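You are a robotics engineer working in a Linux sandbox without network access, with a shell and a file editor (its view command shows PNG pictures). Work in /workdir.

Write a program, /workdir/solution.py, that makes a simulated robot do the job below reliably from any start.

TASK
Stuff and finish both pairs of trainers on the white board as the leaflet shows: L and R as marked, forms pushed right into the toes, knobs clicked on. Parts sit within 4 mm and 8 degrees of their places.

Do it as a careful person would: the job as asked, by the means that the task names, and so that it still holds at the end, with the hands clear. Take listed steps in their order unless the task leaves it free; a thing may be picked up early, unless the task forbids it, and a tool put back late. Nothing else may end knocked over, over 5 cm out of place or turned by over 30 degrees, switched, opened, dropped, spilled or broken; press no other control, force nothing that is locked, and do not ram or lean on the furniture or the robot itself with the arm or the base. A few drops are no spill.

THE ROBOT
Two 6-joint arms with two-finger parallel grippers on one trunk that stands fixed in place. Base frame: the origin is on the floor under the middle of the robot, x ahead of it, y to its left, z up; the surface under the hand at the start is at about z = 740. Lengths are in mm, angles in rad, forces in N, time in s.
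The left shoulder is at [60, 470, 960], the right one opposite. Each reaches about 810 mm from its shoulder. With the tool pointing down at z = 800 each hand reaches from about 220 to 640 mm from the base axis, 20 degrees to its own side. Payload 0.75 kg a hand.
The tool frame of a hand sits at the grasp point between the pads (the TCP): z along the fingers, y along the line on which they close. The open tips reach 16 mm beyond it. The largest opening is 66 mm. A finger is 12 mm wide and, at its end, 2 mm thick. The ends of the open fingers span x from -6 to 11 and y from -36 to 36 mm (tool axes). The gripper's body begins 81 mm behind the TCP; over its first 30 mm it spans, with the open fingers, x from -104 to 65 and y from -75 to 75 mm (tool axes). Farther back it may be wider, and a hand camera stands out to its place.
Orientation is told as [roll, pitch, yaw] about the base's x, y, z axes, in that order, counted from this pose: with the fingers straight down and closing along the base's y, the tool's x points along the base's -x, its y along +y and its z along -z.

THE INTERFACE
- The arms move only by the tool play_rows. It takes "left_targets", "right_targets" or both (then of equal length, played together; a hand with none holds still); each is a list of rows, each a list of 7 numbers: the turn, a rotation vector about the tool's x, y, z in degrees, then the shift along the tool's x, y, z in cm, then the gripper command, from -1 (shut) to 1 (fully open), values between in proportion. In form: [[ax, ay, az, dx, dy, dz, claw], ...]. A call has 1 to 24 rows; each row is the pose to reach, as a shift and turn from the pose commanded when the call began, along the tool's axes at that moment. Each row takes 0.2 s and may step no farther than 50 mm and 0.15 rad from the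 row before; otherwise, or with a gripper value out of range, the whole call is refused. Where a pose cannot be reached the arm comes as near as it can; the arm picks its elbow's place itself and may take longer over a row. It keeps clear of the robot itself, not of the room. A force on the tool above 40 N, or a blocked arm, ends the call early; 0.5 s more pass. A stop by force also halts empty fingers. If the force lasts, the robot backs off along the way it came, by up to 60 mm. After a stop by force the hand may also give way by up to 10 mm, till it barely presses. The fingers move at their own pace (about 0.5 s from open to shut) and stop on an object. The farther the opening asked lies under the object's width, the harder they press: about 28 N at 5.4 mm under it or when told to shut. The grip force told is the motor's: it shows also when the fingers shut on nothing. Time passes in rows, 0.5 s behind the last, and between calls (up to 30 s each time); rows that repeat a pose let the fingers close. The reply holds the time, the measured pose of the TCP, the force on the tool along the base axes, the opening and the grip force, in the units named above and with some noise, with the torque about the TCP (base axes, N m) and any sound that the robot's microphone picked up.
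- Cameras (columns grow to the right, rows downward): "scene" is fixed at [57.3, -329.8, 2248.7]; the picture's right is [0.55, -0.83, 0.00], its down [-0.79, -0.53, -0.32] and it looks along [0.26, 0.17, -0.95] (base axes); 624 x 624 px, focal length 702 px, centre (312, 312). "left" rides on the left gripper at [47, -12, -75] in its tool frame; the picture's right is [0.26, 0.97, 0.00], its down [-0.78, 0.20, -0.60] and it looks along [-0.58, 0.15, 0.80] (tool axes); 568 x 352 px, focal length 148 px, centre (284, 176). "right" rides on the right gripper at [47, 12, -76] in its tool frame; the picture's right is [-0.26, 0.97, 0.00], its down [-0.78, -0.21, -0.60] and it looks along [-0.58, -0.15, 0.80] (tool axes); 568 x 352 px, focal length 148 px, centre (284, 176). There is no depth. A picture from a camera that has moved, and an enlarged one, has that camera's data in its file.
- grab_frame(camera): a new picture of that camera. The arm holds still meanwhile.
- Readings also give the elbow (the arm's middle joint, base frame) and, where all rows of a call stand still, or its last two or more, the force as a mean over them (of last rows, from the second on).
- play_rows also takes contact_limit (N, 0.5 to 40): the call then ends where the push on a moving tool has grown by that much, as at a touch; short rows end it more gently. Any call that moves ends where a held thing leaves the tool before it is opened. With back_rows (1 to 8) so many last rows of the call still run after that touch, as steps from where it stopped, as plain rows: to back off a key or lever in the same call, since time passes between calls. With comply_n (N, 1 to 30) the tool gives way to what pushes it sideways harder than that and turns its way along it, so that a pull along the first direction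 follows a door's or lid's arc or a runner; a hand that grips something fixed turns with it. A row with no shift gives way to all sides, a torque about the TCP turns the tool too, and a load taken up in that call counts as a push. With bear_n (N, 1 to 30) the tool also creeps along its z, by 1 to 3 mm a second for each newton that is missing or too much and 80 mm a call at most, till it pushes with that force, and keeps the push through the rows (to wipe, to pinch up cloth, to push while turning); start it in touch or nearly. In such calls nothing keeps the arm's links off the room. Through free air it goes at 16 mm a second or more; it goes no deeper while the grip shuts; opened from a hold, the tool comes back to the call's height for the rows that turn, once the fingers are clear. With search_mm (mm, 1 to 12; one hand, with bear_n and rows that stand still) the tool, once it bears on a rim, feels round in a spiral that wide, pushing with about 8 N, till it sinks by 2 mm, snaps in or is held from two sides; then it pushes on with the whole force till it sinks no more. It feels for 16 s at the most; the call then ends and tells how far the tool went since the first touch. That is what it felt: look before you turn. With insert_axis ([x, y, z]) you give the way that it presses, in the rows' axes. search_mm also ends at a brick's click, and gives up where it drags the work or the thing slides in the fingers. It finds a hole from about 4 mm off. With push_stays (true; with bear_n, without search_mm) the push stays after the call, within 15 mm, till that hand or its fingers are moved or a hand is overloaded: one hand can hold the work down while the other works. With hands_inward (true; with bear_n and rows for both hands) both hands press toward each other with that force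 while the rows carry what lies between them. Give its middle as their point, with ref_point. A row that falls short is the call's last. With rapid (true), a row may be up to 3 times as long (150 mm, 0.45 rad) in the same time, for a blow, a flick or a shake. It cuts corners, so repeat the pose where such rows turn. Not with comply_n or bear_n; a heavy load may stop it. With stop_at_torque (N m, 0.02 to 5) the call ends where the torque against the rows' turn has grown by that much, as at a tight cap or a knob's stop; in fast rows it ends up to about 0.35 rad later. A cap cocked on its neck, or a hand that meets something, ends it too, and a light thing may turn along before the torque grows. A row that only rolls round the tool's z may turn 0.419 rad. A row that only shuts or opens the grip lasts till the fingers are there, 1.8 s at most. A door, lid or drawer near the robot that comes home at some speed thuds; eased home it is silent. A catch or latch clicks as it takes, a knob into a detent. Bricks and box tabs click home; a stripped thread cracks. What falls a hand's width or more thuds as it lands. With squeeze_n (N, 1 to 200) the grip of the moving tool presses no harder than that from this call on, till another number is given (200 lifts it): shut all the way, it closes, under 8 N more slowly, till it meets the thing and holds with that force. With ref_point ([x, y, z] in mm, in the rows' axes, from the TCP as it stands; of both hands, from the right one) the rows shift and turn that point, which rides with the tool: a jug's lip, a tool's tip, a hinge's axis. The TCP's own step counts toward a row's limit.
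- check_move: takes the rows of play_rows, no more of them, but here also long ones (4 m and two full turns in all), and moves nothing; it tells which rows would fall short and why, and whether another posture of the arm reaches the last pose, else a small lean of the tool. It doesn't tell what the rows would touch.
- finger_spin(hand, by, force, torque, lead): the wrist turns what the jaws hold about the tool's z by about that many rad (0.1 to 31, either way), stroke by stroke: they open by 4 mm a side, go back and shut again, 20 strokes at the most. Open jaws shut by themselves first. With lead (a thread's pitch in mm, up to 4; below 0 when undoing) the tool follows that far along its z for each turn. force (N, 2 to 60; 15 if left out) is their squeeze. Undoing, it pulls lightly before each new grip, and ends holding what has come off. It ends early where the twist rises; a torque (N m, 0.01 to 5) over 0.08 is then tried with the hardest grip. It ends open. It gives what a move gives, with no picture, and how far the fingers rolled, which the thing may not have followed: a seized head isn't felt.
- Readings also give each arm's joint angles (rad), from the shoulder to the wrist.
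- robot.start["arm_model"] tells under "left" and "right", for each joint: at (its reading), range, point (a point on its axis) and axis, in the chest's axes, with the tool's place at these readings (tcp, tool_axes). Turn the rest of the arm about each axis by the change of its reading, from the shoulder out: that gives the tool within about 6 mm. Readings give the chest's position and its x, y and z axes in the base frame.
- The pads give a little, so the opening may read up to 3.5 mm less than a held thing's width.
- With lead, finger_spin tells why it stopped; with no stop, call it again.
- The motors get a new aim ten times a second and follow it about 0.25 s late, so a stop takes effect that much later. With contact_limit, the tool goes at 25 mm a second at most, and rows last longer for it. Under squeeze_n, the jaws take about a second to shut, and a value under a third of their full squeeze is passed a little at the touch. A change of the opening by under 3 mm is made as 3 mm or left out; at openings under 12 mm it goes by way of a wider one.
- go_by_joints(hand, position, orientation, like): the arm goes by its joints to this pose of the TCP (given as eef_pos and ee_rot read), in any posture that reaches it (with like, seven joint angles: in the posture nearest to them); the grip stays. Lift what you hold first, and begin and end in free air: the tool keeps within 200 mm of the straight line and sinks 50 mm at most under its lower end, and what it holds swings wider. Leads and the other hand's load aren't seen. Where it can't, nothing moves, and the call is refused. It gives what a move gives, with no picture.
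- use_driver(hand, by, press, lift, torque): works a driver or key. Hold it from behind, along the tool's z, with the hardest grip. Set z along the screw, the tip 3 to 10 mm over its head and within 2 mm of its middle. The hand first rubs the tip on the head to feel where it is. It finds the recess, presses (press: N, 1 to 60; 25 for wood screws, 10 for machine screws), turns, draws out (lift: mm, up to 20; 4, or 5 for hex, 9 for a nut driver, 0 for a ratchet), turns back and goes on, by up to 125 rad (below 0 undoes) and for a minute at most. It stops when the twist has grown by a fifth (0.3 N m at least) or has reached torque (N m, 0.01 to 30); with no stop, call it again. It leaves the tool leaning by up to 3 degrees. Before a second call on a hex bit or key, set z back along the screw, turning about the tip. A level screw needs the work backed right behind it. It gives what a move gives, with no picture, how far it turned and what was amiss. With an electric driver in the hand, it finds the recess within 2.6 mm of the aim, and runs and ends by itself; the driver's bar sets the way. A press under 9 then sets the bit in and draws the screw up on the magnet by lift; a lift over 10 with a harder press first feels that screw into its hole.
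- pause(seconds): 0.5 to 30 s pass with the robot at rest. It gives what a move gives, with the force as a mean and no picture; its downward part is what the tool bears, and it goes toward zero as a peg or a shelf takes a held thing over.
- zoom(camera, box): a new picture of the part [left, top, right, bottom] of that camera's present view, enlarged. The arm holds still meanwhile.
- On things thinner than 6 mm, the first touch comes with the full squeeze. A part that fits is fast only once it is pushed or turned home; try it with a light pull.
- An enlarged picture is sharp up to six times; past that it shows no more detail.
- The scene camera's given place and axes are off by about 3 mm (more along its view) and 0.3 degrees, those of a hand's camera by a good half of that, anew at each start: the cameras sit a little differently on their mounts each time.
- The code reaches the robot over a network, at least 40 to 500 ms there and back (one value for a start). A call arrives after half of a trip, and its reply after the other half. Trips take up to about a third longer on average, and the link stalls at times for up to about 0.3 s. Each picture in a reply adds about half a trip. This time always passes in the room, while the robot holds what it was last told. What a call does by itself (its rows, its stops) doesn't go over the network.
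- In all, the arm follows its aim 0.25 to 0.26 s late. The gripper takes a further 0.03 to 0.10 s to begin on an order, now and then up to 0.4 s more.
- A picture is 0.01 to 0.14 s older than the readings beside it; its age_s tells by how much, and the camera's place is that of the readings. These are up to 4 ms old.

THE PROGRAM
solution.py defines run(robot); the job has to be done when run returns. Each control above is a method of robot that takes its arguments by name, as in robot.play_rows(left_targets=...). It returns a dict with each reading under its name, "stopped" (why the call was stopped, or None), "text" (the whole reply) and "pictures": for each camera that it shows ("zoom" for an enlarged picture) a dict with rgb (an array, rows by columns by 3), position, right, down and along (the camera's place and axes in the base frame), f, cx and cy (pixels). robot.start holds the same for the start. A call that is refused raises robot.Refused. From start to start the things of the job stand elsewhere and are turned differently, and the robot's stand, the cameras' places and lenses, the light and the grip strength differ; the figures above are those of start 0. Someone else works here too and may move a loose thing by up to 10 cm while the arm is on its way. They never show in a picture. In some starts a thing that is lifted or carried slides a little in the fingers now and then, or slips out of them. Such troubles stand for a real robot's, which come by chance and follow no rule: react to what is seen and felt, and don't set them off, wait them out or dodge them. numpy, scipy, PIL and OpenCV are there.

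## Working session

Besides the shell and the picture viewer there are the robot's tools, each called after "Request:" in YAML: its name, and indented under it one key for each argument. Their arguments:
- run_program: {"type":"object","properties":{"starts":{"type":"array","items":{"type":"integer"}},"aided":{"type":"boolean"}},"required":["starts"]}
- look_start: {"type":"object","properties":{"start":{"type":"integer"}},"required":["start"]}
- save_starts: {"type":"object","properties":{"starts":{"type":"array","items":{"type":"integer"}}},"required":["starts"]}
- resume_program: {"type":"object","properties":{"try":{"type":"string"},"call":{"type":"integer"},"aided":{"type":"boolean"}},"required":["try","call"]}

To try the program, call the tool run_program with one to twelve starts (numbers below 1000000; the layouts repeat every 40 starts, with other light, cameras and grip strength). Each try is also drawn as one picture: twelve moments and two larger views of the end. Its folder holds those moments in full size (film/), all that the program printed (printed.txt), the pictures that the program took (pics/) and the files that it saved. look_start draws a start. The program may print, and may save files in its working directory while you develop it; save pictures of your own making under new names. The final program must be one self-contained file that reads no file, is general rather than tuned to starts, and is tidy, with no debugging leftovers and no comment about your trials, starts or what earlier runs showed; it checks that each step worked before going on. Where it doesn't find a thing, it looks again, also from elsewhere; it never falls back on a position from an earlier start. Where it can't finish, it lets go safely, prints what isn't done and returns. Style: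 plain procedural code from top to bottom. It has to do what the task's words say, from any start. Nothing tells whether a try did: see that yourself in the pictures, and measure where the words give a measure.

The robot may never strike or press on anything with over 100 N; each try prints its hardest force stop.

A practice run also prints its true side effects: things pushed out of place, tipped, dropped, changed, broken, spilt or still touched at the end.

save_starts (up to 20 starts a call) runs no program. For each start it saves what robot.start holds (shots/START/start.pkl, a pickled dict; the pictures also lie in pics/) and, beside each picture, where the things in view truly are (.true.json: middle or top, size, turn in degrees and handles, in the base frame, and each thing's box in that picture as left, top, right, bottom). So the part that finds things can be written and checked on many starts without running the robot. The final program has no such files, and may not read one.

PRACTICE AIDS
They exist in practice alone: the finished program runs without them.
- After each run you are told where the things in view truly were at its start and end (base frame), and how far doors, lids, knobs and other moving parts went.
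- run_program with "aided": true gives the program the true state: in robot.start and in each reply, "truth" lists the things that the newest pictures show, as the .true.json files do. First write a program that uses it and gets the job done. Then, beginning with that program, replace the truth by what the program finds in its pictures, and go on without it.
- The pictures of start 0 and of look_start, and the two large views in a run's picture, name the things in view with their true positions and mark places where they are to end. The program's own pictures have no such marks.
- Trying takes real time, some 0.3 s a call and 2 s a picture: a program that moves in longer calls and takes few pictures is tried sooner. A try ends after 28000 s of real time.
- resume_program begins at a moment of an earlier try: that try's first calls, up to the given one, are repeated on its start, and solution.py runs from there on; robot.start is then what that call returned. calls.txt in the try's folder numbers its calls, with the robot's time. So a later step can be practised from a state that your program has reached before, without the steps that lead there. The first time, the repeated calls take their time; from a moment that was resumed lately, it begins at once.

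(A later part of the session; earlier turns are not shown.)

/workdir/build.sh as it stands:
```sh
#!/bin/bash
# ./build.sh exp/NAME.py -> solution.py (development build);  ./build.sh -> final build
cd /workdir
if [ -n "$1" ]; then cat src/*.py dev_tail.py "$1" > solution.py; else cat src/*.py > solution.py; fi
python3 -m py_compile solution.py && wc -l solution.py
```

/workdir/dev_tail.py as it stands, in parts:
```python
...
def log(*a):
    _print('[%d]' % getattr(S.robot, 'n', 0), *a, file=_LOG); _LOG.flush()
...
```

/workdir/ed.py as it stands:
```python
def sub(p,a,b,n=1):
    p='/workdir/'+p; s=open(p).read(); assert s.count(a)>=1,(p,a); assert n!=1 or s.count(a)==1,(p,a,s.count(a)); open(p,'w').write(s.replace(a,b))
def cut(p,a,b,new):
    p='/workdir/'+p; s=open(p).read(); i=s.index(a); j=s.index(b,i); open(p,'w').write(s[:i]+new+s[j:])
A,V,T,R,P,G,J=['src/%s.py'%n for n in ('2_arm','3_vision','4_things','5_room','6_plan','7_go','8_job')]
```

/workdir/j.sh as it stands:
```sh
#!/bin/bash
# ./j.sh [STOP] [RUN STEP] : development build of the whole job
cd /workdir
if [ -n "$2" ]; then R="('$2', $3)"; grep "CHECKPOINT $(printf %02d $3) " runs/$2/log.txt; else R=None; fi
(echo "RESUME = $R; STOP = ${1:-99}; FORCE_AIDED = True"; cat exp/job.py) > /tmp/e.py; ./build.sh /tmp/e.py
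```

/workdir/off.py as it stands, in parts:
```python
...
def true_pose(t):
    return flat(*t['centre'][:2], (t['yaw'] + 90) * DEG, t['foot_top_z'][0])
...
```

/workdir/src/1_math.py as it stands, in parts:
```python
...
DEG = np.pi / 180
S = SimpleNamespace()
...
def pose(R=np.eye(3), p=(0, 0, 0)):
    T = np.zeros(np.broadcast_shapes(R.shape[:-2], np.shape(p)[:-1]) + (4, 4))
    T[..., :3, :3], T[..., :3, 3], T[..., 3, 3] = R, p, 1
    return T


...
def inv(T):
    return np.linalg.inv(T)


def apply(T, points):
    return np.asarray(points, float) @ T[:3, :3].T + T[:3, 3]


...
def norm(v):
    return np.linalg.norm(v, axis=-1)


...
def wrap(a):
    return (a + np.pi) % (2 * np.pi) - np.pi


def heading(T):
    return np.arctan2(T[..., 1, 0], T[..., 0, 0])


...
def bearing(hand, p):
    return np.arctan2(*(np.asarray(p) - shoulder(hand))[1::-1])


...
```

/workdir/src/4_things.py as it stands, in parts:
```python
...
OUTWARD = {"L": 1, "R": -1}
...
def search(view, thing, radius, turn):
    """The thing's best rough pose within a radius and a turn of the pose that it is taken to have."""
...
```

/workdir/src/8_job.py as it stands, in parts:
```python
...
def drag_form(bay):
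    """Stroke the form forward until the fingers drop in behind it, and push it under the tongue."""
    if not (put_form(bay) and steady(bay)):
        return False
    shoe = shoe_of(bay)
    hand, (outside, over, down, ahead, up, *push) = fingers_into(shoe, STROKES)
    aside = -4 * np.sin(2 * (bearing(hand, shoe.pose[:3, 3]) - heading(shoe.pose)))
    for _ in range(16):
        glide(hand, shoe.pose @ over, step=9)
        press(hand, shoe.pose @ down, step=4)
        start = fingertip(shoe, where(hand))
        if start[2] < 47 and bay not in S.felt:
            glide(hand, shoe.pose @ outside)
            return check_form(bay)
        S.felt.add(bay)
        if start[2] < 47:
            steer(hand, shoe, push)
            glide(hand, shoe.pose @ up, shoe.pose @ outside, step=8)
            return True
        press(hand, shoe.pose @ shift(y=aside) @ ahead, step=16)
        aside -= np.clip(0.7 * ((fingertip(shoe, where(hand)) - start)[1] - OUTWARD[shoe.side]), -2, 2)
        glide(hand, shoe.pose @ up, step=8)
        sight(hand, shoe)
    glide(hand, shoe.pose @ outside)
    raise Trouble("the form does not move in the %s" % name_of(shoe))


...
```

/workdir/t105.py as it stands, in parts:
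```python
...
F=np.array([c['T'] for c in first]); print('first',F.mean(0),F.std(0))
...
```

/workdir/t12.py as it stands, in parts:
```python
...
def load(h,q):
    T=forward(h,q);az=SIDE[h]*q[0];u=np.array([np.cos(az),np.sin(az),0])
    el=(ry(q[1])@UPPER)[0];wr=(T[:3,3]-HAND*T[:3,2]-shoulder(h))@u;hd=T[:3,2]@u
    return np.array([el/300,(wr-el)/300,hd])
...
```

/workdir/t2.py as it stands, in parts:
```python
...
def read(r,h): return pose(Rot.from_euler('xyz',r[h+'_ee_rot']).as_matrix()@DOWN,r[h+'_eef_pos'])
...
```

```bash
cd /workdir; python3 t105.py 072 075 >/dev/null; cat > t106.py <<'E'
import pickle,numpy as np
np.set_printoptions(precision=1,suppress=True,linewidth=200)
first,rows=pickle.load(open('w/push.pkl','rb'))
R=[(np.hypot(c['T'][0]-45.3,c['T'][1]),p,c) for p,c in rows if c['done']]
R.sort(key=lambda r:-r[0])
for d,p,c in R[:22]:
    print('%.1f'%d,c['name'][:3],c['name'][9:],c['hand'][0],'T',p['T'],'S',p['S'],'tip %.1f cmd %.1f/%.1f'%(p['tip'],p['nx'][1],p['nx'][2]),'->',c['T'],c['S'],'tip %.1f'%c['tip'],'ty',c['ty'])
for h in ('left','right'):
  for b in range(4):
    D=np.array([c['T'] for d,p,c in R if c['hand']==h and c['bay']==b]); F=np.array([c['T'] for c in first if c['hand']==h and c['bay']==b])
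    if len(D): print(h,b,len(D),D.mean(0),D.std(0),'first',F.mean(0),F.std(0))
E
python3 t106.py
```

```text
4.6 075 170 0 l T [41.  -1.7 -2. ] S [40.8 -1.  -1.8] tip -11.2 cmd -7.8/0.8 -> [49.  -2.7  0. ] [49.3 -2.4  1. ] tip -7.6 ty [-1. -1. -1.  1.  0.  0.  1.]
4.5 075 165 3 r T [41.  -1.8 -2. ] S [40.3 -1.6 -2.2] tip -12.3 cmd -8.5/1.8 -> [46.9 -4.2 -1. ] [46.2 -2.9 -0.3] tip -9.4 ty [ 3.  1.  2.  1.  1.  3. -1.]
4.3 072 139 2 l T [40.9 -4.1 -5. ] S [40.6 -3.2 -4.2] tip -11.7 cmd -7.3/3.6 -> [47.9 -3.4 -6. ] [47.4 -1.  -3.9] tip -8.6 ty [-1. -0. -2.  0.  2.  3.  0.]
4.2 075 166 3 r T [39.  -1.7 -6. ] S [39.4 -1.1 -6.3] tip -14.2 cmd -9.9/-1.5 -> [43.9 -4.  -4. ] [44.  -3.2 -3.4] tip -10.7 ty [ 3.  3.  2.  1. -0.  1. -2.]
4.1 072 122 0 l T [41.  -1.7 -3. ] S [40.7 -1.2 -2.7] tip -11.9 cmd -7.6/0.7 -> [49.  -1.7 -2. ] [48.9 -1.7 -2.1] tip -8.0 ty [-1. -1.  0.  0.  1.  1.  1.]
4.0 072 127 2 l T [41.  -3.4 -3. ] S [40.3 -2.2 -3.3] tip -11.8 cmd -7.2/2.3 -> [49.  -1.6 -4. ] [48.  -0.9 -3.6] tip -6.0 ty [-0. -1. -1. -0.  1.  2.  2.]
3.9 072 128 3 r T [39.9 -3.8 -2. ] S [40.1 -2.9 -2. ] tip -12.2 cmd -7.4/4.4 -> [49.  -1.3 -6. ] [48.2 -0.8 -5.2] tip -7.1 ty [-2. -1. -1.  1.  6.  5.  3.]
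3.9 072 133 2 r T [40.  -3.4 -2. ] S [41.4 -2.8 -1.6] tip -13.2 cmd -9.4/4.3 -> [45.1 -3.9  0. ] [45.5 -2.6  0.6] tip -11.1 ty [-3. -4. -2.  2.  2. -0.  0.]
3.8 072 127 3 r T [42.9 -3.9 -7. ] S [43.3 -3.1 -6.4] tip -11.5 cmd -8.2/2.1 -> [44.9 -3.8 -7. ] [44.3 -2.9 -6.4] tip -9.5 ty [-2.  1.  2.  3.  4.  5.  4.]
3.7 072 123 0 l T [39.9 -4.1 -4. ] S [40.1 -3.5 -3.9] tip -12.2 cmd -7.4/4.4 -> [46.9 -3.3 -5. ] [46.8 -3.1 -5. ] tip -8.4 ty [-0. -1. -3. -1.  3.  2.  1.]
3.6 072 120 0 l T [38.9 -3.1 -3. ] S [39.9 -2.1 -2.9] tip -12.2 cmd -7.3/2.4 -> [48.  -2.4 -3. ] [48.  -1.8 -3.2] tip -6.7 ty [-1. -2. -1.  0.  2.  1.  2.]
3.6 072 124 3 r T [40.  -1.8 -4. ] S [40.2 -0.9 -3.6] tip -12.5 cmd -7.8/-0.5 -> [48.  -2.4 -0. ] [48.1 -2.4 -0.9] tip -8.2 ty [ 1. -1. -2. -1.  0. -1. -3.]
3.6 072 133 0 l T [40.  -2.4 -5. ] S [39.3 -2.5 -4.5] tip -11.3 cmd -7.0/2.1 -> [48.  -2.4 -6. ] [47.9 -1.8 -5. ] tip -7.6 ty [1. 2. 2. 2. 4. 4. 4.]
3.6 075 162 3 r T [42.  -2.2 -4. ] S [41.3 -2.2 -4.1] tip -10.7 cmd -7.5/1.9 -> [48.  -2.4 -4. ] [47.1 -2.  -4.2] tip -8.3 ty [-0. -1. -1. -0.  1.  1.  0.]
3.6 072 123 3 r T [42.9 -3.9 -5. ] S [43.2 -3.3 -4.8] tip -10.1 cmd -7.7/3.5 -> [46.9 -3.2 -4. ] [46.7 -3.1 -4.6] tip -8.4 ty [2. 1. 4. 4. 5. 3. 4.]
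3.5 072 135 2 r T [41.  -2.1 -4. ] S [42.  -2.9 -4.3] tip -12.3 cmd -9.0/3.1 -> [45.  -3.5 -4. ] [45.  -3.2 -5.2] tip -10.1 ty [-3. -2. -1. -4.  0.  2.  2.]
3.5 075 169 1 r T [39.  -1.4 -3. ] S [39.4 -2.4 -3.5] tip -12.5 cmd -8.1/2.5 -> [43.9 -3.2 -3. ] [44.1 -2.5 -2.2] tip -9.0 ty [-1. -0. -1. -0.  1. -0. -0.]
3.5 072 120 3 r T [40.  -2.1 -3. ] S [40.9 -1.6 -3.6] tip -11.4 cmd -7.3/1.0 -> [48.  -2.2 -4. ] [48.  -2.  -3.4] tip -7.0 ty [1. 2. 3. 2. 3. 4. 2.]
3.4 075 176 3 r T [39.2 -4.3 -0. ] S [38.4 -4.6  0.2] tip -14.3 cmd -9.4/5.0 -> [46.2 -3.3 -1. ] [45.6 -3.3 -1.1] tip -9.8 ty [-10.  -7.  -7.  -3.   0.  -2.  -2.]
3.2 072 127 0 l T [44.  -0.7 -3. ] S [43.7 -0.9 -2.6] tip -10.7 cmd -8.6/0.3 -> [48.  -1.7 -2. ] [48.5 -1.8 -2.5] tip -8.0 ty [-0. -1. -1.  1.  0.  1.  0.]
3.2 075 165 0 l T [43.  -0.7  1. ] S [43.2 -0.   0.9] tip -9.4 cmd -7.3/0.6 -> [48.  -1.7  3. ] [47.8 -2.1  2.2] tip -8.5 ty [-0. -0.  0. -1.  0. -0. -0.]
3.1 075 169 0 l T [38.9 -2.7 -4. ] S [39.1 -1.4 -3.9] tip -13.0 cmd -8.5/0.4 -> [44.9 -3.1 -4. ] [45.5 -1.7 -3.4] tip -9.7 ty [-0. -0. -1. -1.  1.  1.  1.]
left 0 22 [46.7 -1.9 -2.5] [1.3 0.7 1.9] first [40.1 -1.8 -2.7] [1.2 1.  1.1]
left 1 22 [45.5  0.   1.6] [1.  1.1 1.6] first [39.6  2.1  0.6] [0.9 1.9 1. ]
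left 2 5 [47.  -2.2 -2.8] [1.4 0.6 2.4] first [40.8 -2.6 -2.8] [0.8 1.1 1.3]
right 1 1 [43.9 -3.2 -3. ] [0. 0. 0.] first [39.  -1.4 -3. ] [0. 0. 0.]
right 2 17 [45.7 -0.8  0.5] [0.9 1.4 2.5] first [40.5  0.5 -0.6] [0.9 2.4 1.7]
right 3 20 [46.1 -1.9 -2.8] [1.5 1.6 2.3] first [40.2 -1.7 -3. ] [1.  2.1 2. ]
```

```bash
cd /workdir; cat > t107.py <<'E'
import glob,re,sys,numpy as np,pickle
np.set_printoptions(precision=1,suppress=True,linewidth=200)
rows=[]
for run in sys.argv[1:]:
  for f in sorted(glob.glob('runs/%s_*/log.txt'%run)):
    L=open(f).read().split('\n'); d={}
    for l in L:
        m=re.search(r'STEP \d+ (\w+) \((\d)',l)
        if m: step=m.group(1); bay=int(m.group(2)); o=1 if bay%2==0 else -1; r=d.setdefault(bay,dict(name=f.split('/')[1][:3]+' '+f.split('/')[1][9:],bay=bay,P=[]))
        m=re.search(r'fingers \S+ (left|right)',l)
        if m and step in('drag_form',): r['hand']=m.group(1)[0]
        m=re.search(r'shoe \((\S+) (\S+) \S+ @(\S+)\).*form \[\s*(\S+)\s+(\S+)\s.*yaw (\S+)',l)
        if m:
            v=np.array((float(m.group(4)),o*float(m.group(5)),o*float(m.group(6))))
            if 'AFTER' in l and step=='put_form': r['put']=v; r['shoe']=[float(m.group(k)) for k in (1,2,3)]
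            if 'COLLAR' in l:
                r['drag']=v; t=np.array([[float(x) for x in p.split(',')] for p in l.split('COLLAR')[0].split()[2:]]); r['ty']=o*t[-5:,1]; r['n']=(len(t)-6)//2
            if 'RESULT' in l: r['P'].append(v)
    rows+=[r for r in d.values() if r['P'] and 'drag' in r]
pickle.dump(rows,open('w/drag.pkl','wb'))
rows.sort(key=lambda r:(r['bay'],r['drag'][1]))
for r in rows: print(r['name'],r['bay'],r['hand'],'yaw%4d'%r.get('shoe',[0,0,0])[2],'put',r.get('put'),r['n'],'ty',r['ty'],'drag',r['drag'],'P',r['P'][0],r['P'][-1])
E
python3 t107.py 075 072 | cut -c1-200
```

```text
072 123 0 l yaw   1 put [-36.   -0.1  -4. ] 5 ty [ 0. -0.  1.  1.  4.] drag [30.9 -4.2 -4. ] P [39.9 -4.1 -4. ] [46.9 -3.3 -5. ]
072 133 0 l yaw  -2 put [-39.   -0.1   1. ] 5 ty [ 1. -2.  1.  2.  4.] drag [28.1 -4.2 -3. ] P [40.  -2.4 -5. ] [48.  -2.4 -6. ]
072 120 0 l yaw   0 put [-38.    0.3   0. ] 6 ty [-0. -0.  3.  0.  3.] drag [27.9 -3.7 -2. ] P [38.9 -3.1 -3. ] [48.  -2.4 -3. ]
075 177 0 l yaw  -1 put [-38.  -0.   0.] 6 ty [-0. -1.  2.  2.  3.] drag [29.  -3.2 -1. ] P [41.  -1.3 -3. ] [47.1 -2.1 -3. ]
072 132 0 l yaw   0 put [-39.   -1.4  -1. ] 6 ty [-1. -1.  2.  2.  5.] drag [28.  -3.2 -2. ] P [38. -3. -3.] [46.  -1.9 -4. ]
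075 174 0 l yaw  -3 put [-39.2   1.3   2. ] 6 ty [-0. -1.  2.  1.  6.] drag [27.1 -2.8  1. ] P [41.1 -1.6 -2. ] [45.1 -1.3 -1. ]
075 176 0 l yaw   0 put [-39.  -1.  -1.] 6 ty [0. 0. 1. 1. 3.] drag [28.9 -2.7 -2. ] P [40.  -2.1 -3. ] [45.  -0.5 -3. ]
075 178 0 l yaw   0 put [-39.  -1.  -1.] 6 ty [ 1. -1.  1.  2.  3.] drag [28.9 -2.7 -3. ] P [39.9 -3.1 -2. ] [45.  -2.3 -4. ]
072 138 0 l yaw   0 put [-38.  -2.   0.] 7 ty [ 1. -1.  1.  2.  6.] drag [27.9 -2.7 -1. ] P [41.  -1.1 -3. ] [46.  -1.3 -3. ]
072 139 0 l yaw  -1 put [-37.    0.7   0. ] 6 ty [ 0. -0.  1.  2.  2.] drag [27.  -2.7 -3. ] P [41.  -1.4 -3. ] [47.  -1.5 -2. ]
075 169 0 l yaw  -1 put [-38.   -1.4   0. ] 6 ty [-0. -1. -2.  4.  6.] drag [26.9 -2.6 -2. ] P [38.9 -2.7 -4. ] [44.9 -3.1 -4. ]
075 161 0 l yaw   0 put [-38.   -0.7   0. ] 7 ty [-0.  0.  2.  1.  3.] drag [29.  -2.2 -2. ] P [40.  -0.4 -2. ] [46.  -2.3 -2. ]
075 166 0 l yaw   0 put [-38.   -0.7   0. ] 6 ty [-0. -2.  0.  4.  3.] drag [29.  -2.2 -2. ] P [39.  -2.4 -3. ] [45.  -1.5 -4. ]
072 124 0 l yaw   0 put [-39.   -0.7  -1. ] 6 ty [-1. -2.  2.  2.  5.] drag [29.  -2.2 -1. ] P [41.  -2.1 -2. ] [47.  -1.2 -4. ]
072 128 0 l yaw   0 put [-39.   -0.7   0. ] 6 ty [-1.  0.  1.  2.  4.] drag [29.  -2.2 -1. ] P [40.  -1.4 -3. ] [47.  -1.5 -2. ]
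072 135 0 l yaw   0 put [-37.   -1.7   1. ] 7 ty [-1.  0.  3.  0.  3.] drag [28.  -2.2 -1. ] P [39.  -2.1 -4. ] [47.  -2.3 -3. ]
075 162 0 l yaw   1 put [-39.  -2.  -1.] 5 ty [-1.  0.  1.  2.  3.] drag [29.  -1.7 -3. ] P [41.  -1.1 -3. ] [46.  -1.3 -2. ]
075 163 0 l yaw   1 put [-37.   -1.1  -1. ] 6 ty [0. 0. 0. 2. 3.] drag [28.  -1.7 -2. ] P [39.  -1.7 -3. ] [39.  -1.7 -3. ]
075 170 0 l yaw   0 put [-39.    0.6   2. ] 7 ty [-1. -1.  2.  2.  3.] drag [28.  -1.7  0. ] P [41.  -1.7 -2. ] [49.  -2.7  0. ]
072 122 0 l yaw   0 put [-39.   -1.7   0. ] 6 ty [-1. -0.  2.  1.  4.] drag [29.  -1.7 -1. ] P [41.  -1.7 -3. ] [49.  -1.7 -2. ]
072 127 0 l yaw  -1 put [-39.    0.6   0. ] 6 ty [ 0. -1.  1.  2.  2.] drag [28.  -1.7  0. ] P [44.  -0.7 -3. ] [48.  -1.7 -2. ]
072 131 0 l yaw  -1 put [-39.    0.6   2. ] 6 ty [-0. -0.  1.  1.  3.] drag [30.  -0.7  1. ] P [39. -1.  0.] [47.  -0.9  1. ]
075 165 0 l yaw   0 put [-39.   -0.4   0. ] 7 ty [ 0. -0.  0.  2.  3.] drag [29.   0.3 -1. ] P [39.   0.3  0. ] [48.  -1.7  3. ]
075 176 1 l yaw -89 put [-39.    0.6   1. ] 7 ty [0. 0. 1. 3. 2.] drag [27.  -2.7 -0. ] P [39.  -2.7 -1. ] [45.  -1.9 -1. ]
075 169 1 r yaw  -1 put [-39.  -1.  -1.] 7 ty [0. 0. 2. 1. 4.] drag [29.  -2.2 -5. ] P [39.  -1.4 -3. ] [43.9 -3.2 -3. ]
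075 166 1 l yaw -88 put [-34.   -1.3   2. ] 6 ty [-1. -1.  2.  3.  4.] drag [29.  -1.2  3. ] P [39.1  0.9  1. ] [45.  -1.3  1. ]
075 163 1 l yaw -88 put [-38.   -0.4  -0. ] 6 ty [-1.  1.  1.  2.  3.] drag [29.  -0.7 -0. ] P [38.1 -1.7 -1. ] [44.1 -2.4 -0. ]
075 178 1 l yaw -91 put [-39.  -0.   2.] 7 ty [-0. -1.  0.  1.  4.] drag [29.  -0.7  2. ] P [39.1  0.3 -1. ] [45.  -0.3 -0. ]
072 123 1 l yaw -89 put [-39.   -0.7  -0. ] 8 ty [ 0. -0.  2.  2.  3.] drag [28.1 -0.7 -0. ] P [39.1 -0.4 -0. ] [45.2  0.2 -1. ]
075 162 1 l yaw   0 put [-38.    0.3  -0. ] 5 ty [-0.  0.  2.  3.  1.] drag [29.  -0.2 -1. ] P [38.9  1.7 -0. ] [45.   0.9 -0. ]
075 174 1 l yaw -90 put [-38.    1.3  -1. ] 5 ty [ 0. -1.  1.  4.  3.] drag [26.   0.3 -0. ] P [39. -0.  1.] [44.   0.1 -0. ]
072 138 1 l yaw -90 put [-36.   -0.7   2. ] 6 ty [-1. -1.  0.  3.  4.] drag [28.   0.3  1. ] P [38.   1.3 -1. ] [45.   1.3 -0. ]
075 170 1 l yaw   2 put [-38.1   1.    3. ] 7 ty [ 1. -1.  2.  1.  3.] drag [28.9  1.8 -0. ] P [39.8  3.4  1. ] [47.  -0.2  3. ]
072 127 1 l yaw   0 put [-39.   -0.7   1. ] 7 ty [-1. -0.  2.  1.  3.] drag [30.   2.3 -1. ] P [42.   2.3 -0. ] [47.  -1.7  3. ]
072 139 1 l yaw   0 put [-39.   -0.7  -1. ] 7 ty [-1.  1.  2.  1.  3.] drag [29.   2.3 -0. ] P [39.9  3.7  2. ] [46.   0.9  2. ]
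075 165 1 l yaw   0 put [-37.    0.9  -2. ] 6 ty [-0.  0.  2.  0.  4.] drag [27.9  2.8 -0. ] P [39.9  4.  -0. ] [46.   0.9  1. ]
072 128 1 l yaw   0 put [-39.    1.3   2. ] 7 ty [-1.  1.  1.  3.  2.] drag [27.9  2.8 -0. ] P [39.9  2.4  2. ] [46.  -0.3  3. ]
072 124 1 l yaw  -1 put [-39.   -0.3  -0. ] 7 ty [0. 1. 2. 2. 1.] drag [29.9  2.9 -0. ] P [40.9  2.4  1. ] [47.  -0.2  2. ]
072 135 1 l yaw   2 put [-38.1   0.3   1. ] 8 ty [-1. -1.  2.  1.  5.] drag [29.9  2.9 -0. ] P [40.8  3.4  1. ] [47.  -1.1  3. ]
072 122 1 l yaw   0 put [-39.    0.3  -0. ] 7 ty [-1.  0.  4.  1.  3.] drag [29.9  3.3  2. ] P [39.8  3.4  3. ] [46.  -0.3  5. ]
072 131 1 l yaw   1 put [-39.   -0.4  -0. ] 7 ty [ 2. -0.  1.  1.  3.] drag [28.8  3.8 -1. ] P [40.8  3.4 -0. ] [45.   0.7  2. ]
072 133 1 l yaw   0 put [-39.   -1.4  -2. ] 6 ty [-0.  0.  1.  3.  3.] drag [29.9  3.8 -0. ] P [38.9  3.7  1. ] [47.  -0.2  4. ]
075 177 1 l yaw   0 put [-39.    0.3   1. ] 6 ty [-0.  1.  0.  2.  4.] drag [29.8  3.9 -0. ] P [39.8  3.4  1. ] [43.9  1.6  2. ]
072 120 1 l yaw   0 put [-39.    0.3   1. ] 8 ty [ 0.  1. -0.  1.  6.] drag [28.8  4.8 -0. ] P [39.8  4.4  1. ] [44.9  1.7  3. ]
072 132 1 l yaw   3 put [-39.1   0.3  -0. ] 7 ty [0. 1. 2. 2. 4.] drag [28.8  4.8 -0. ] P [39.8  3.4  1. ] [46.   0.7  1. ]
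075 161 1 l yaw   0 put [-38.   -0.7   1. ] 7 ty [ 0.  0. -1.  3.  5.] drag [29.7  4.9  1. ] P [39.8  3.4  1. ] [43.9  1.6  2. ]
072 139 2 l yaw   0 put [-40.    0.3   0. ] 7 ty [ 1. -1.  2.  2.  2.] drag [28.9 -4.2 -1. ] P [40.9 -4.1 -5. ] [47.9 -3.4 -6. ]
072 135 2 r yaw  89 put [-36.   -1.7   1. ] 6 ty [ 0. -2.  2.  1.  3.] drag [27.9 -3.7 -2. ] P [41.  -2.1 -4. ] [45.  -3.5 -4. ]
072 132 2 r yaw  90 put [-36.   -1.7   1. ] 5 ty [-1. -0.  1.  3.  4.] drag [29.9 -3.3 -1. ] P [39.9 -3.8 -3. ] [47. -2. -5.]
075 162 2 l yaw   1 put [-37.   -0.1   1. ] 6 ty [-0. -2.  1.  4.  3.] drag [30.  -3.2  0. ] P [42. -1. -2.] [46.1 -2.1  0. ]
075 170 2 l yaw   1 put [-39.  -1.   0.] 7 ty [-0. -0.  2.  2.  4.] drag [28.9 -3.2 -1. ] P [39.9 -2.8 -3. ] [47.  -2.2 -4. ]
072 127 2 l yaw   0 put [-38.    0.3   1. ] 7 ty [ 1.  0.  2.  3. -0.] drag [31.  -2.7  0. ] P [41.  -3.4 -3. ] [49.  -1.6 -4. ]
072 133 2 r yaw  89 put [-36.   -0.7   1. ] 6 ty [ 0. -1.  1.  2.  2.] drag [28.9 -2.7  0. ] P [40.  -3.4 -2. ] [45.1 -3.9  0. ]
075 165 2 r yaw  89 put [-39.   -0.4   0. ] 6 ty [-2.  1.  0.  2.  3.] drag [29.  -2.2 -1. ] P [41.  -2.4 -2. ] [44.  -1.5 -3. ]
072 122 2 l yaw   0 put [-39.    1.3   3. ] 7 ty [ 1.  1. -0.  2.  4.] drag [30.  -1.7  1. ] P [40.  -1.7 -1. ] [45.  -1.9  0. ]
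075 174 2 r yaw  89 put [-38.    0.3  -2. ] 5 ty [ 0. -2. -3.  3.  4.] drag [28.  -1.2 -1. ] P [41.  -0.4 -2. ] [45.  -0.7  1. ]
075 176 2 r yaw  89 put [-39.    0.3   0. ] 7 ty [-0. -1. -1.  4.  4.] drag [29.  -1.2  0. ] P [42.  -2.4  0. ] [46.  -1.5 -1. ]
075 177 2 r yaw  90 put [-39.   -1.7  -2. ] 7 ty [-0. -2. -0.  3.  4.] drag [28.  -1.2  0. ] P [41.   0.6 -1. ] [45.  -0.9  1. ]
075 166 2 r yaw  89 put [-36.   -1.3   2. ] 6 ty [ 0. -2.  1.  3.  4.] drag [29.   0.3  2. ] P [39.   0.3  0. ] [45.   0.3  0. ]
072 123 2 r yaw   0 put [-37.   13.3  29. ] 3 ty [2. 2. 4. 4. 2.] drag [26.9  1.7 -3. ] P [39.9  2.4 -1. ] [46.  -0.1  0. ]
075 161 2 r yaw   1 put [-39.   -0.3   1. ] 7 ty [1. 1. 1. 2. 3.] drag [29.   1.8 -1. ] P [39.9  1.7  1. ] [47.  -1.1  4. ]
072 138 2 r yaw   0 put [-34.    0.9  -1. ] 5 ty [4. 0. 3. 3. 7.] drag [31.   1.8 -2. ] P [41.   2.3 -1. ] [46.   0.3  2. ]
072 128 2 r yaw   0 put [-39.    0.6   1. ] 7 ty [ 1.  1. -1.  2.  4.] drag [29.9  1.9 -3. ] P [40.9  1.4 -2. ] [46.   0.7  0. ]
075 178 2 r yaw   0 put [-36.    0.9  -2. ] 6 ty [4. 1. 5. 3. 4.] drag [29.   2.3 -1. ] P [41.9  2.8  2. ] [46.   1.1  2. ]
072 131 2 r yaw   0 put [-39.   -0.7  -1. ] 6 ty [-0.  0.  1.  2.  4.] drag [27.9  2.3 -1. ] P [38.9  2.3  1. ] [46.1 -1.3  4. ]
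072 120 2 r yaw   2 put [-38.    0.6   1. ] 7 ty [0. 0. 0. 1. 4.] drag [29.   3.3  0. ] P [40.  2.  2.] [47.  -0.9  3. ]
072 124 2 r yaw  -2 put [-37.1  -0.6  -1. ] 6 ty [-1.  0.  3.  1.  5.] drag [29.8  3.9 -1. ] P [39.8  4.4  0. ] [43.9  1.6  2. ]
075 169 2 r yaw   0 put [-39.    0.3   0. ] 7 ty [1. 0. 2. 2. 1.] drag [28.8  4.3 -1. ] P [41.9  2.5  1. ] [46.  -0.3  3. ]
072 127 3 r yaw   1 put [-39.   -0.4  -0. ] 7 ty [ 1. -2. -2.  5.  2.] drag [29.  -5.7 -2. ] P [38.9 -3.7 -8. ] [44.9 -3.8 -7. ]
072 122 3 r yaw   0 put [-39.   -0.7  -0. ] 7 ty [ 0. -2.  1.  2.  4.] drag [27.9 -3.7 -2. ] P [39.9 -3.1 -3. ] [47.  -2.3 -4. ]
072 123 3 r yaw  -1 put [-38.   -1.4  -1. ] 7 ty [-0. -1.  1.  3.  3.] drag [27.9 -3.7 -3. ] P [38.9 -3.7 -5. ] [46.9 -3.2 -4. ]
075 162 3 r yaw   0 put [-37.    0.3  -1. ] 6 ty [ 1. -0.  2.  2.  3.] drag [27.  -3.2 -2. ] P [42.  -2.2 -4. ] [48.  -2.4 -4. ]
075 169 3 r yaw  -1 put [-34.   -1.1  -4. ] 5 ty [-1.  0.  2.  2.  1.] drag [29.  -3.2 -4. ] P [39.9 -4.1 -4. ] [44.9 -3.1 -7. ]
075 176 3 r yaw   0 put [-39.   -0.7  -2. ] 7 ty [-0. -1.  0.  4.  4.] drag [27.  -3.2 -2. ] P [39.2 -4.3 -0. ] [46.2 -3.3 -1. ]
072 120 3 r yaw   1 put [-39.   -0.4  -0. ] 7 ty [0. 0. 1. 1. 3.] drag [29.  -3.2 -1. ] P [40.  -2.1 -3. ] [48.  -2.2 -4. ]
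072 128 3 r yaw   0 put [-39.  -2.  -1.] 7 ty [-1. -0.  2.  1.  3.] drag [27.9 -3.2 -2. ] P [39.9 -3.8 -2. ] [49.  -1.3 -6. ]
075 161 3 r yaw   0 put [-38.   -0.4  -0. ] 7 ty [ 0. -0.  3.  1.  3.] drag [28.  -2.7 -1. ] P [39.  -2.1 -5. ] [47.  -2.3 -4. ]
075 165 3 r yaw   0 put [-37.   -2.1   1. ] 6 ty [-2.  1.  0.  3.  3.] drag [28.9 -2.7 -1. ] P [41.  -1.8 -2. ] [46.9 -4.2 -1. ]
075 166 3 r yaw   1 put [-39.   -0.4  -1. ] 7 ty [ 0. -1.  0.  3.  4.] drag [26.  -2.7 -2. ] P [39.  -1.7 -6. ] [43.9 -4.  -4. ]
072 139 3 r yaw  -1 put [-39.  -0.  -1.] 6 ty [ 0. -0.  0.  2.  4.] drag [26.9 -2.6 -2. ] P [41.  -2.1 -1. ] [46.  -1.3 -3. ]
072 124 3 r yaw   0 put [-38.   -0.7   1. ] 6 ty [-1. -2.  4.  3. -0.] drag [31.  -2.2 -0. ] P [40.  -1.8 -4. ] [48.  -2.4 -0. ]
075 170 3 r yaw  91 put [-39.   -2.4  -2. ] 6 ty [1. 1. 0. 3. 1.] drag [29.1 -1.7 -5. ] P [41.1 -2.3 -3. ] [46.1 -2.1 -3. ]
072 131 3 r yaw   1 put [-39.   -0.4   1. ] 6 ty [ 2. -2.  1.  1.  4.] drag [29.  -1.7 -1. ] P [39.  -0.7 -3. ] [47.  -1.7 -2. ]
072 135 3 r yaw  -2 put [-36.    0.6  -3. ] 5 ty [-0. -1. -0.  2.  4.] drag [28.  -1.7 -3. ] P [40.9 -2.8 -2. ] [45.  -2.1 -3. ]
072 133 3 r yaw  -1 put [-35.    0.9  -1. ] 5 ty [-3. -2. -0.  0.  1.] drag [31.  -0.2 -3. ] P [41.  -0.4 -0. ] [44.  -0.2 -1. ]
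075 178 3 r yaw  88 put [-38.  -1.  -1.] 8 ty [ 0.  0. -0.  2.  3.] drag [29.9  1.3 -7. ] P [41.  0. -4.] [41.  0. -4.]
072 132 3 r yaw  88 put [-37.    0.6  -2. ] 6 ty [-0.  1.  1.  2.  4.] drag [28.   1.8 -3. ] P [41.1  2.6 -2. ] [44.   0.5  1. ]
072 138 3 r yaw  88 put [-38.  -1.  -0.] 7 ty [1. 1. 1. 1. 3.] drag [28.   1.8 -2. ] P [39.  2. -1.] [46.   0.1  1. ]
075 177 3 r yaw  93 put [-38.1   0.3   1. ] 7 ty [1. 0. 3. 1. 4.] drag [28.6  4.8 -1. ] P [41.8  3.  -1. ] [43.9  2.4 -0. ]
```

```bash
cd /workdir; ls runs/075_start169 | wc -l; ls runs/075_start161 | wc -l; ls runs/072_start120 | wc -l; df -h /workdir | tail -1; cat > t108.py <<'E'
from off import *
import re
def form_pose(v,shoeT):
    ts=[t for t in v.truth or [] if 'yaw' in t]
    ss=[t for t in ts if t['name'].endswith('trainer')]; fs=[t for t in ts if t['name'].endswith('form')]
    if not ss or not fs: return None
    s=min(ss,key=lambda t:norm(np.array(t['centre'])-shoeT[:3,3]-[0,0,47])); f=min(fs,key=lambda t:norm(np.array(t['centre'])-apply(shoeT,[0,0,35])))
    c=apply(inv(true_pose(s)),f['centre'])
    if abs(c[1])>20 or abs(c[0])>60: return None
    return c[0],c[1],wrap((f['yaw']-s['yaw'])*DEG)/DEG
for d in sorted(glob.glob('runs/%s_*'%sys.argv[1])):
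    L=open(d+'/log.txt').read()
    st=[(int(m.group(1)),m.group(2),m.group(3)) for m in re.finditer(r'\[(\d+)\] STEP \d+ (\w+) \((\d?)',L)]
    for (a,n,b),(e,_,_) in zip(st,st[1:]):
        if n!='drag_form': continue
        o=1 if int(b)%2==0 else -1; out=[]
        for p in sorted(glob.glob(d+'/v*_sight_shoe.pkl')):
            k=int(p.split('/v')[1][:4])
            if a<k<=e:
                v=SimpleNamespace(**pickle.load(open(p,'rb'))); r=form_pose(v,v.thing.pose); hd=heading(v.thing.pose)/DEG; H=inv(v.thing.pose)@v.hand
                if r: out.append('%.0f,%.1f,%.0f'%(r[0],o*r[1]-0.7,o*r[2]))
        if out:
            z=H[:3,2]; y=H[:3,1]
            print(b,d[-3:],'hd%4.0f'%hd,'aside %3.0f yaw %3.0f'%(o*np.arcsin(z[1])/DEG,o*np.arcsin(y[0])/DEG*-np.sign(y[1])),'  '.join(out))
E
python3 t108.py 075 | sort | cut -c1-190
```

```text
234
219
204
/dev/vda        252G   28G   54G  34% /
0 161 hd   2 aside   0 yaw  -0 -38,-0.7,0  -35,-1.7,0  -30,-2.7,0  -27,-2.2,0  -20,-2.4,0  -13,-0.5,0  -4,-0.6,0  16,-2.3,-3
0 162 hd   2 aside  -0 yaw  -0 -39,-2.0,-1  -34,-2.1,-1  -27,-1.8,-1  -19,-0.0,-1  -10,-1.4,-1  3,-1.8,-2
0 163 hd   2 aside  -0 yaw  -0 -37,-1.1,-1  -34,-0.5,-2  -27,-1.8,-2  -21,-2.0,-2  -15,-2.2,-1  -5,-2.5,-2  14,-1.2,-2
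0 165 hd  -0 aside   0 yaw   0 -39,-0.4,0  -37,-1.3,0  -32,-1.3,0  -27,-2.2,0  -20,-2.0,0  -14,-0.7,-1  -6,0.3,-1  18,0.3,-1
0 166 hd   0 aside  -0 yaw  -0 -38,-0.7,0  -35,-0.7,0  -31,-1.7,0  -24,-1.7,0  -16,-1.7,0  -9,-1.7,-1  4,-1.7,-1
0 169 hd   2 aside  -1 yaw  -2 -38,-1.4,0  -34,-1.3,0  -29,-2.2,0  -24,-1.7,0  -18,-1.7,-1  -11,-0.5,-1  -2,-1.6,-1
0 170 hd  -0 aside  -0 yaw   0 -39,0.6,2  -37,-0.3,2  -32,-0.3,2  -27,-0.7,1  -20,-1.7,1  -12,-1.7,2  -2,-0.7,2  22,-1.7,0
0 174 hd  -2 aside  -0 yaw  -0 -39,1.3,2  -35,0.5,2  -29,-0.2,2  -22,-0.5,1  -14,-1.2,1  -3,-0.8,3  16,-2.1,2
0 176 hd   2 aside  -0 yaw   0 -39,-1.0,-1  -36,-1.1,-1  -31,-1.6,-2  -26,-0.8,-1  -19,-1.0,-1  -10,-1.4,-1  2,-1.8,-1
0 177 hd  -1 aside  -0 yaw  -0 -38,-0.0,0  -34,-0.9,0  -29,-1.2,-1  -22,-0.1,-1  -16,-1.0,-1  -10,-0.9,0  8,-2.6,-1
0 178 hd   2 aside  -0 yaw  -0 -39,-1.0,-1  -37,-1.1,-1  -32,-2.1,-1  -26,-2.2,-1  -20,-1.4,-1  -11,-1.5,-1  -0,-1.7,-2
1 161 hd   3 aside   0 yaw   1 -38,-0.7,1  -36,1.3,1  -32,2.3,-0  -27,1.8,1  -22,-0.1,-0  -15,1.0,-0  -9,0.1,1  3,1.5,2
1 162 hd   1 aside   0 yaw   0 -38,0.3,-0  -33,2.3,1  -28,1.3,-0  -21,0.9,1  -13,1.1,1  -2,-0.7,-2
1 163 hd -90 aside  -0 yaw  -0 -38,-0.4,-0  -35,-0.3,1  -30,-0.2,-0  -23,-2.1,-0  -18,-1.0,1  -10,-0.7,-1  2,-1.7,-0
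1 165 hd   0 aside   0 yaw   0 -37,0.9,-2  -33,0.3,-1  -27,1.3,-1  -22,1.3,-0  -16,1.3,-0  -9,0.3,-0  3,1.3,-1
1 166 hd -91 aside  -0 yaw  -0 -34,-1.3,2  -28,-1.2,2  -22,-1.7,2  -17,-0.7,3  -14,-0.7,3  -10,-0.7,5  1,-0.7,5
1 169 hd  -2 aside  -0 yaw  -0 -39,-1.0,-1  -36,-1.1,-1  -33,-2.1,-1  -28,-1.7,-1  -20,-1.0,-1  -14,-1.2,-1  -6,-1.5,-1  14,-2.2,-3
1 170 hd   3 aside   0 yaw   0 -38,1.0,3  -35,1.1,2  -32,1.2,2  -27,1.4,2  -21,1.6,2  -13,1.6,3  -5,1.0,2  16,1.1,1
1 174 hd -90 aside   0 yaw  -0 -38,1.3,-1  -29,0.3,-0  -23,-1.7,-0  -14,-1.7,1  -7,-0.7,2  10,0.3,1
1 176 hd -90 aside  -0 yaw  -0 -39,0.6,1  -33,-0.3,1  -29,-1.2,1  -22,-2.1,1  -16,-1.0,2  -13,-0.9,3  -6,-1.7,2  13,-1.7,1
1 177 hd   2 aside   1 yaw   1 -39,0.3,1  -35,1.3,1  -32,1.3,1  -24,1.3,1  -17,0.3,-0  -11,0.1,-0  1,2.3,-0
1 178 hd -92 aside  -0 yaw   0 -39,-0.0,2  -36,-0.1,2  -31,-1.2,2  -25,-1.8,1  -17,-1.1,1  -12,-1.3,3  -4,-1.6,5  12,-1.1,4
2 161 hd  -0 aside   0 yaw   2 -39,-0.3,1  -37,0.6,1  -34,1.5,1  -30,1.3,0  -24,0.7,1  -16,0.6,0  -9,0.5,0  -0,2.3,0
2 162 hd   1 aside  -0 yaw  -0 -37,-0.1,1  -33,-1.1,1  -29,-1.2,1  -23,-1.3,1  -17,-1.4,1  -11,-0.5,1  1,-1.7,2
2 163 hd   2 aside   4 yaw  -1 -42,-1.9,-7  -35,-1.5,-3  -18,-2.6,0  -33,-1.4,1  -33,-1.4,1  -22,-1.9,-6  -34,-1.5,-5  -23,-2.9,-6  -33,-1.4,-5  -31,-2.3,-4  -32,-0.4,-3  -33,-1.4,-4  -28,-2
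2 165 hd  90 aside  -1 yaw   0 -39,-0.4,0  -36,-0.3,0  -30,-1.7,-1  -22,-2.7,-1  -16,-1.7,0  -9,-1.7,1  9,-1.7,0
2 166 hd  90 aside   0 yaw  -0 -36,-1.3,2  -32,-1.7,1  -28,-1.7,1  -22,-1.7,2  -15,-0.7,2  -10,-0.7,2  4,0.3,4
2 169 hd  -2 aside  -0 yaw   0 -39,0.3,0  -37,0.7,1  -32,1.7,1  -29,1.8,0  -23,1.5,1  -16,0.7,0  -8,1.0,0  6,2.5,0
2 170 hd   3 aside  -0 yaw  -0 -39,-1.0,0  -36,-1.4,-1  -33,-1.5,-1  -29,-2.7,-1  -24,-1.9,-1  -17,-2.1,0  -10,-1.2,-1  -0,-1.7,0
2 174 hd  91 aside   0 yaw  -0 -38,0.3,-2  -33,0.3,-1  -25,0.3,-1  -16,-1.7,-1  -11,-1.7,0  -0,-1.7,1
2 176 hd  91 aside  -0 yaw  -0 -39,0.3,0  -35,-0.7,1  -31,-1.7,1  -26,-2.7,1  -20,-1.4,0  -13,-1.5,1  -8,-0.6,1  5,-0.8,2
2 177 hd  91 aside  -0 yaw  -1 -39,-1.7,-2  -37,-0.7,-2  -32,-1.7,-2  -27,-1.7,-1  -21,-2.7,-1  -16,-1.7,0  -9,-0.5,-1  0,-0.7,2
2 178 hd  -0 aside   6 yaw   0 -36,0.9,-2  -33,1.9,-2  -27,1.3,-1  -22,0.3,-1  -14,0.3,-1  -8,0.3,-1  7,0.3,-1
3 161 hd   0 aside  -0 yaw  -0 -38,-0.4,-0  -35,-1.3,-0  -31,-2.2,1  -25,-1.1,-0  -20,-1.7,-0  -14,-1.7,-0  -8,-1.7,-0  11,-1.7,-2
3 162 hd  -1 aside  -0 yaw  -0 -37,0.3,-1  -32,0.3,-1  -25,-1.7,-0  -19,-1.4,-1  -12,-0.5,-1  -3,-0.6,-0  15,-3.0,-1
3 165 hd  -2 aside   0 yaw  -0 -37,-2.1,1  -33,-3.1,1  -29,-2.2,1  -23,-2.3,-0  -16,-1.1,-1  -11,-1.3,-0  -1,-1.7,-0
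3 166 hd  -0 aside  -0 yaw  -0 -39,-0.4,-1  -36,-1.3,-1  -33,-1.3,-1  -29,-2.2,-1  -23,-2.1,-1  -17,-1.0,-1  -11,-1.7,-2  2,-1.7,-1
3 169 hd  -1 aside  -0 yaw  -0 -34,-1.1,-4  -28,-2.2,-4  -23,-1.7,-3  -13,-1.5,-4  -5,-0.6,-3  16,-3.0,-4
3 170 hd  92 aside   0 yaw   0 -39,-2.4,-2  -34,-1.3,-2  -26,1.8,-2  -21,0.9,-3  -15,0.8,-3  -9,-0.0,-4  8,-1.4,-5
3 176 hd  -1 aside   0 yaw  -0 -39,-0.7,-2  -36,-1.7,-2  -31,-2.7,-2  -26,-1.7,-2  -20,-0.7,-2  -12,-0.7,-2  -3,-1.6,-2  18,-3.0,-1
3 177 hd  94 aside   0 yaw   0 -38,0.3,1  -34,0.5,-0  -29,0.8,-0  -23,1.1,-0  -17,1.4,-1  -13,0.4,-0  -7,-0.2,-1  8,2.9,-1
3 178 hd  90 aside   0 yaw   0 -38,-1.0,-1  -33,-0.1,-2  -28,0.8,-2  -24,1.7,-2  -19,0.3,-2  -16,1.3,-3  -12,0.3,-4  -3,1.3,-5  12,0.3,-8
```

```bash
cd /workdir; python3 - <<'E'
exec(open('/workdir/ed.py').read())
sub(J,'''    aside = -4 * np.sin(2 * (bearing(hand, shoe.pose[:3, 3]) - heading(shoe.pose)))
    for _ in range(16):''','''    bias = np.sin(2 * (bearing(hand, shoe.pose[:3, 3]) - heading(shoe.pose)))
    drift = OUTWARD[shoe.side] * (1 + stroke_gain() * max(0, -OUTWARD[shoe.side] * bias))
    aside = drift - 4 * bias
    for _ in range(16):''')
sub(J,"[1] - OUTWARD[shoe.side]), -2, 2)","[1] - drift), -2, 2)")
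open('exp/job.py','a').write('''
def stroke_gain():
    g = float(np.random.default_rng(S.robot.n).choice([4, 8])); log('  GAIN', g); return g
''')
E
./j.sh
```

```text
2328 solution.py
```

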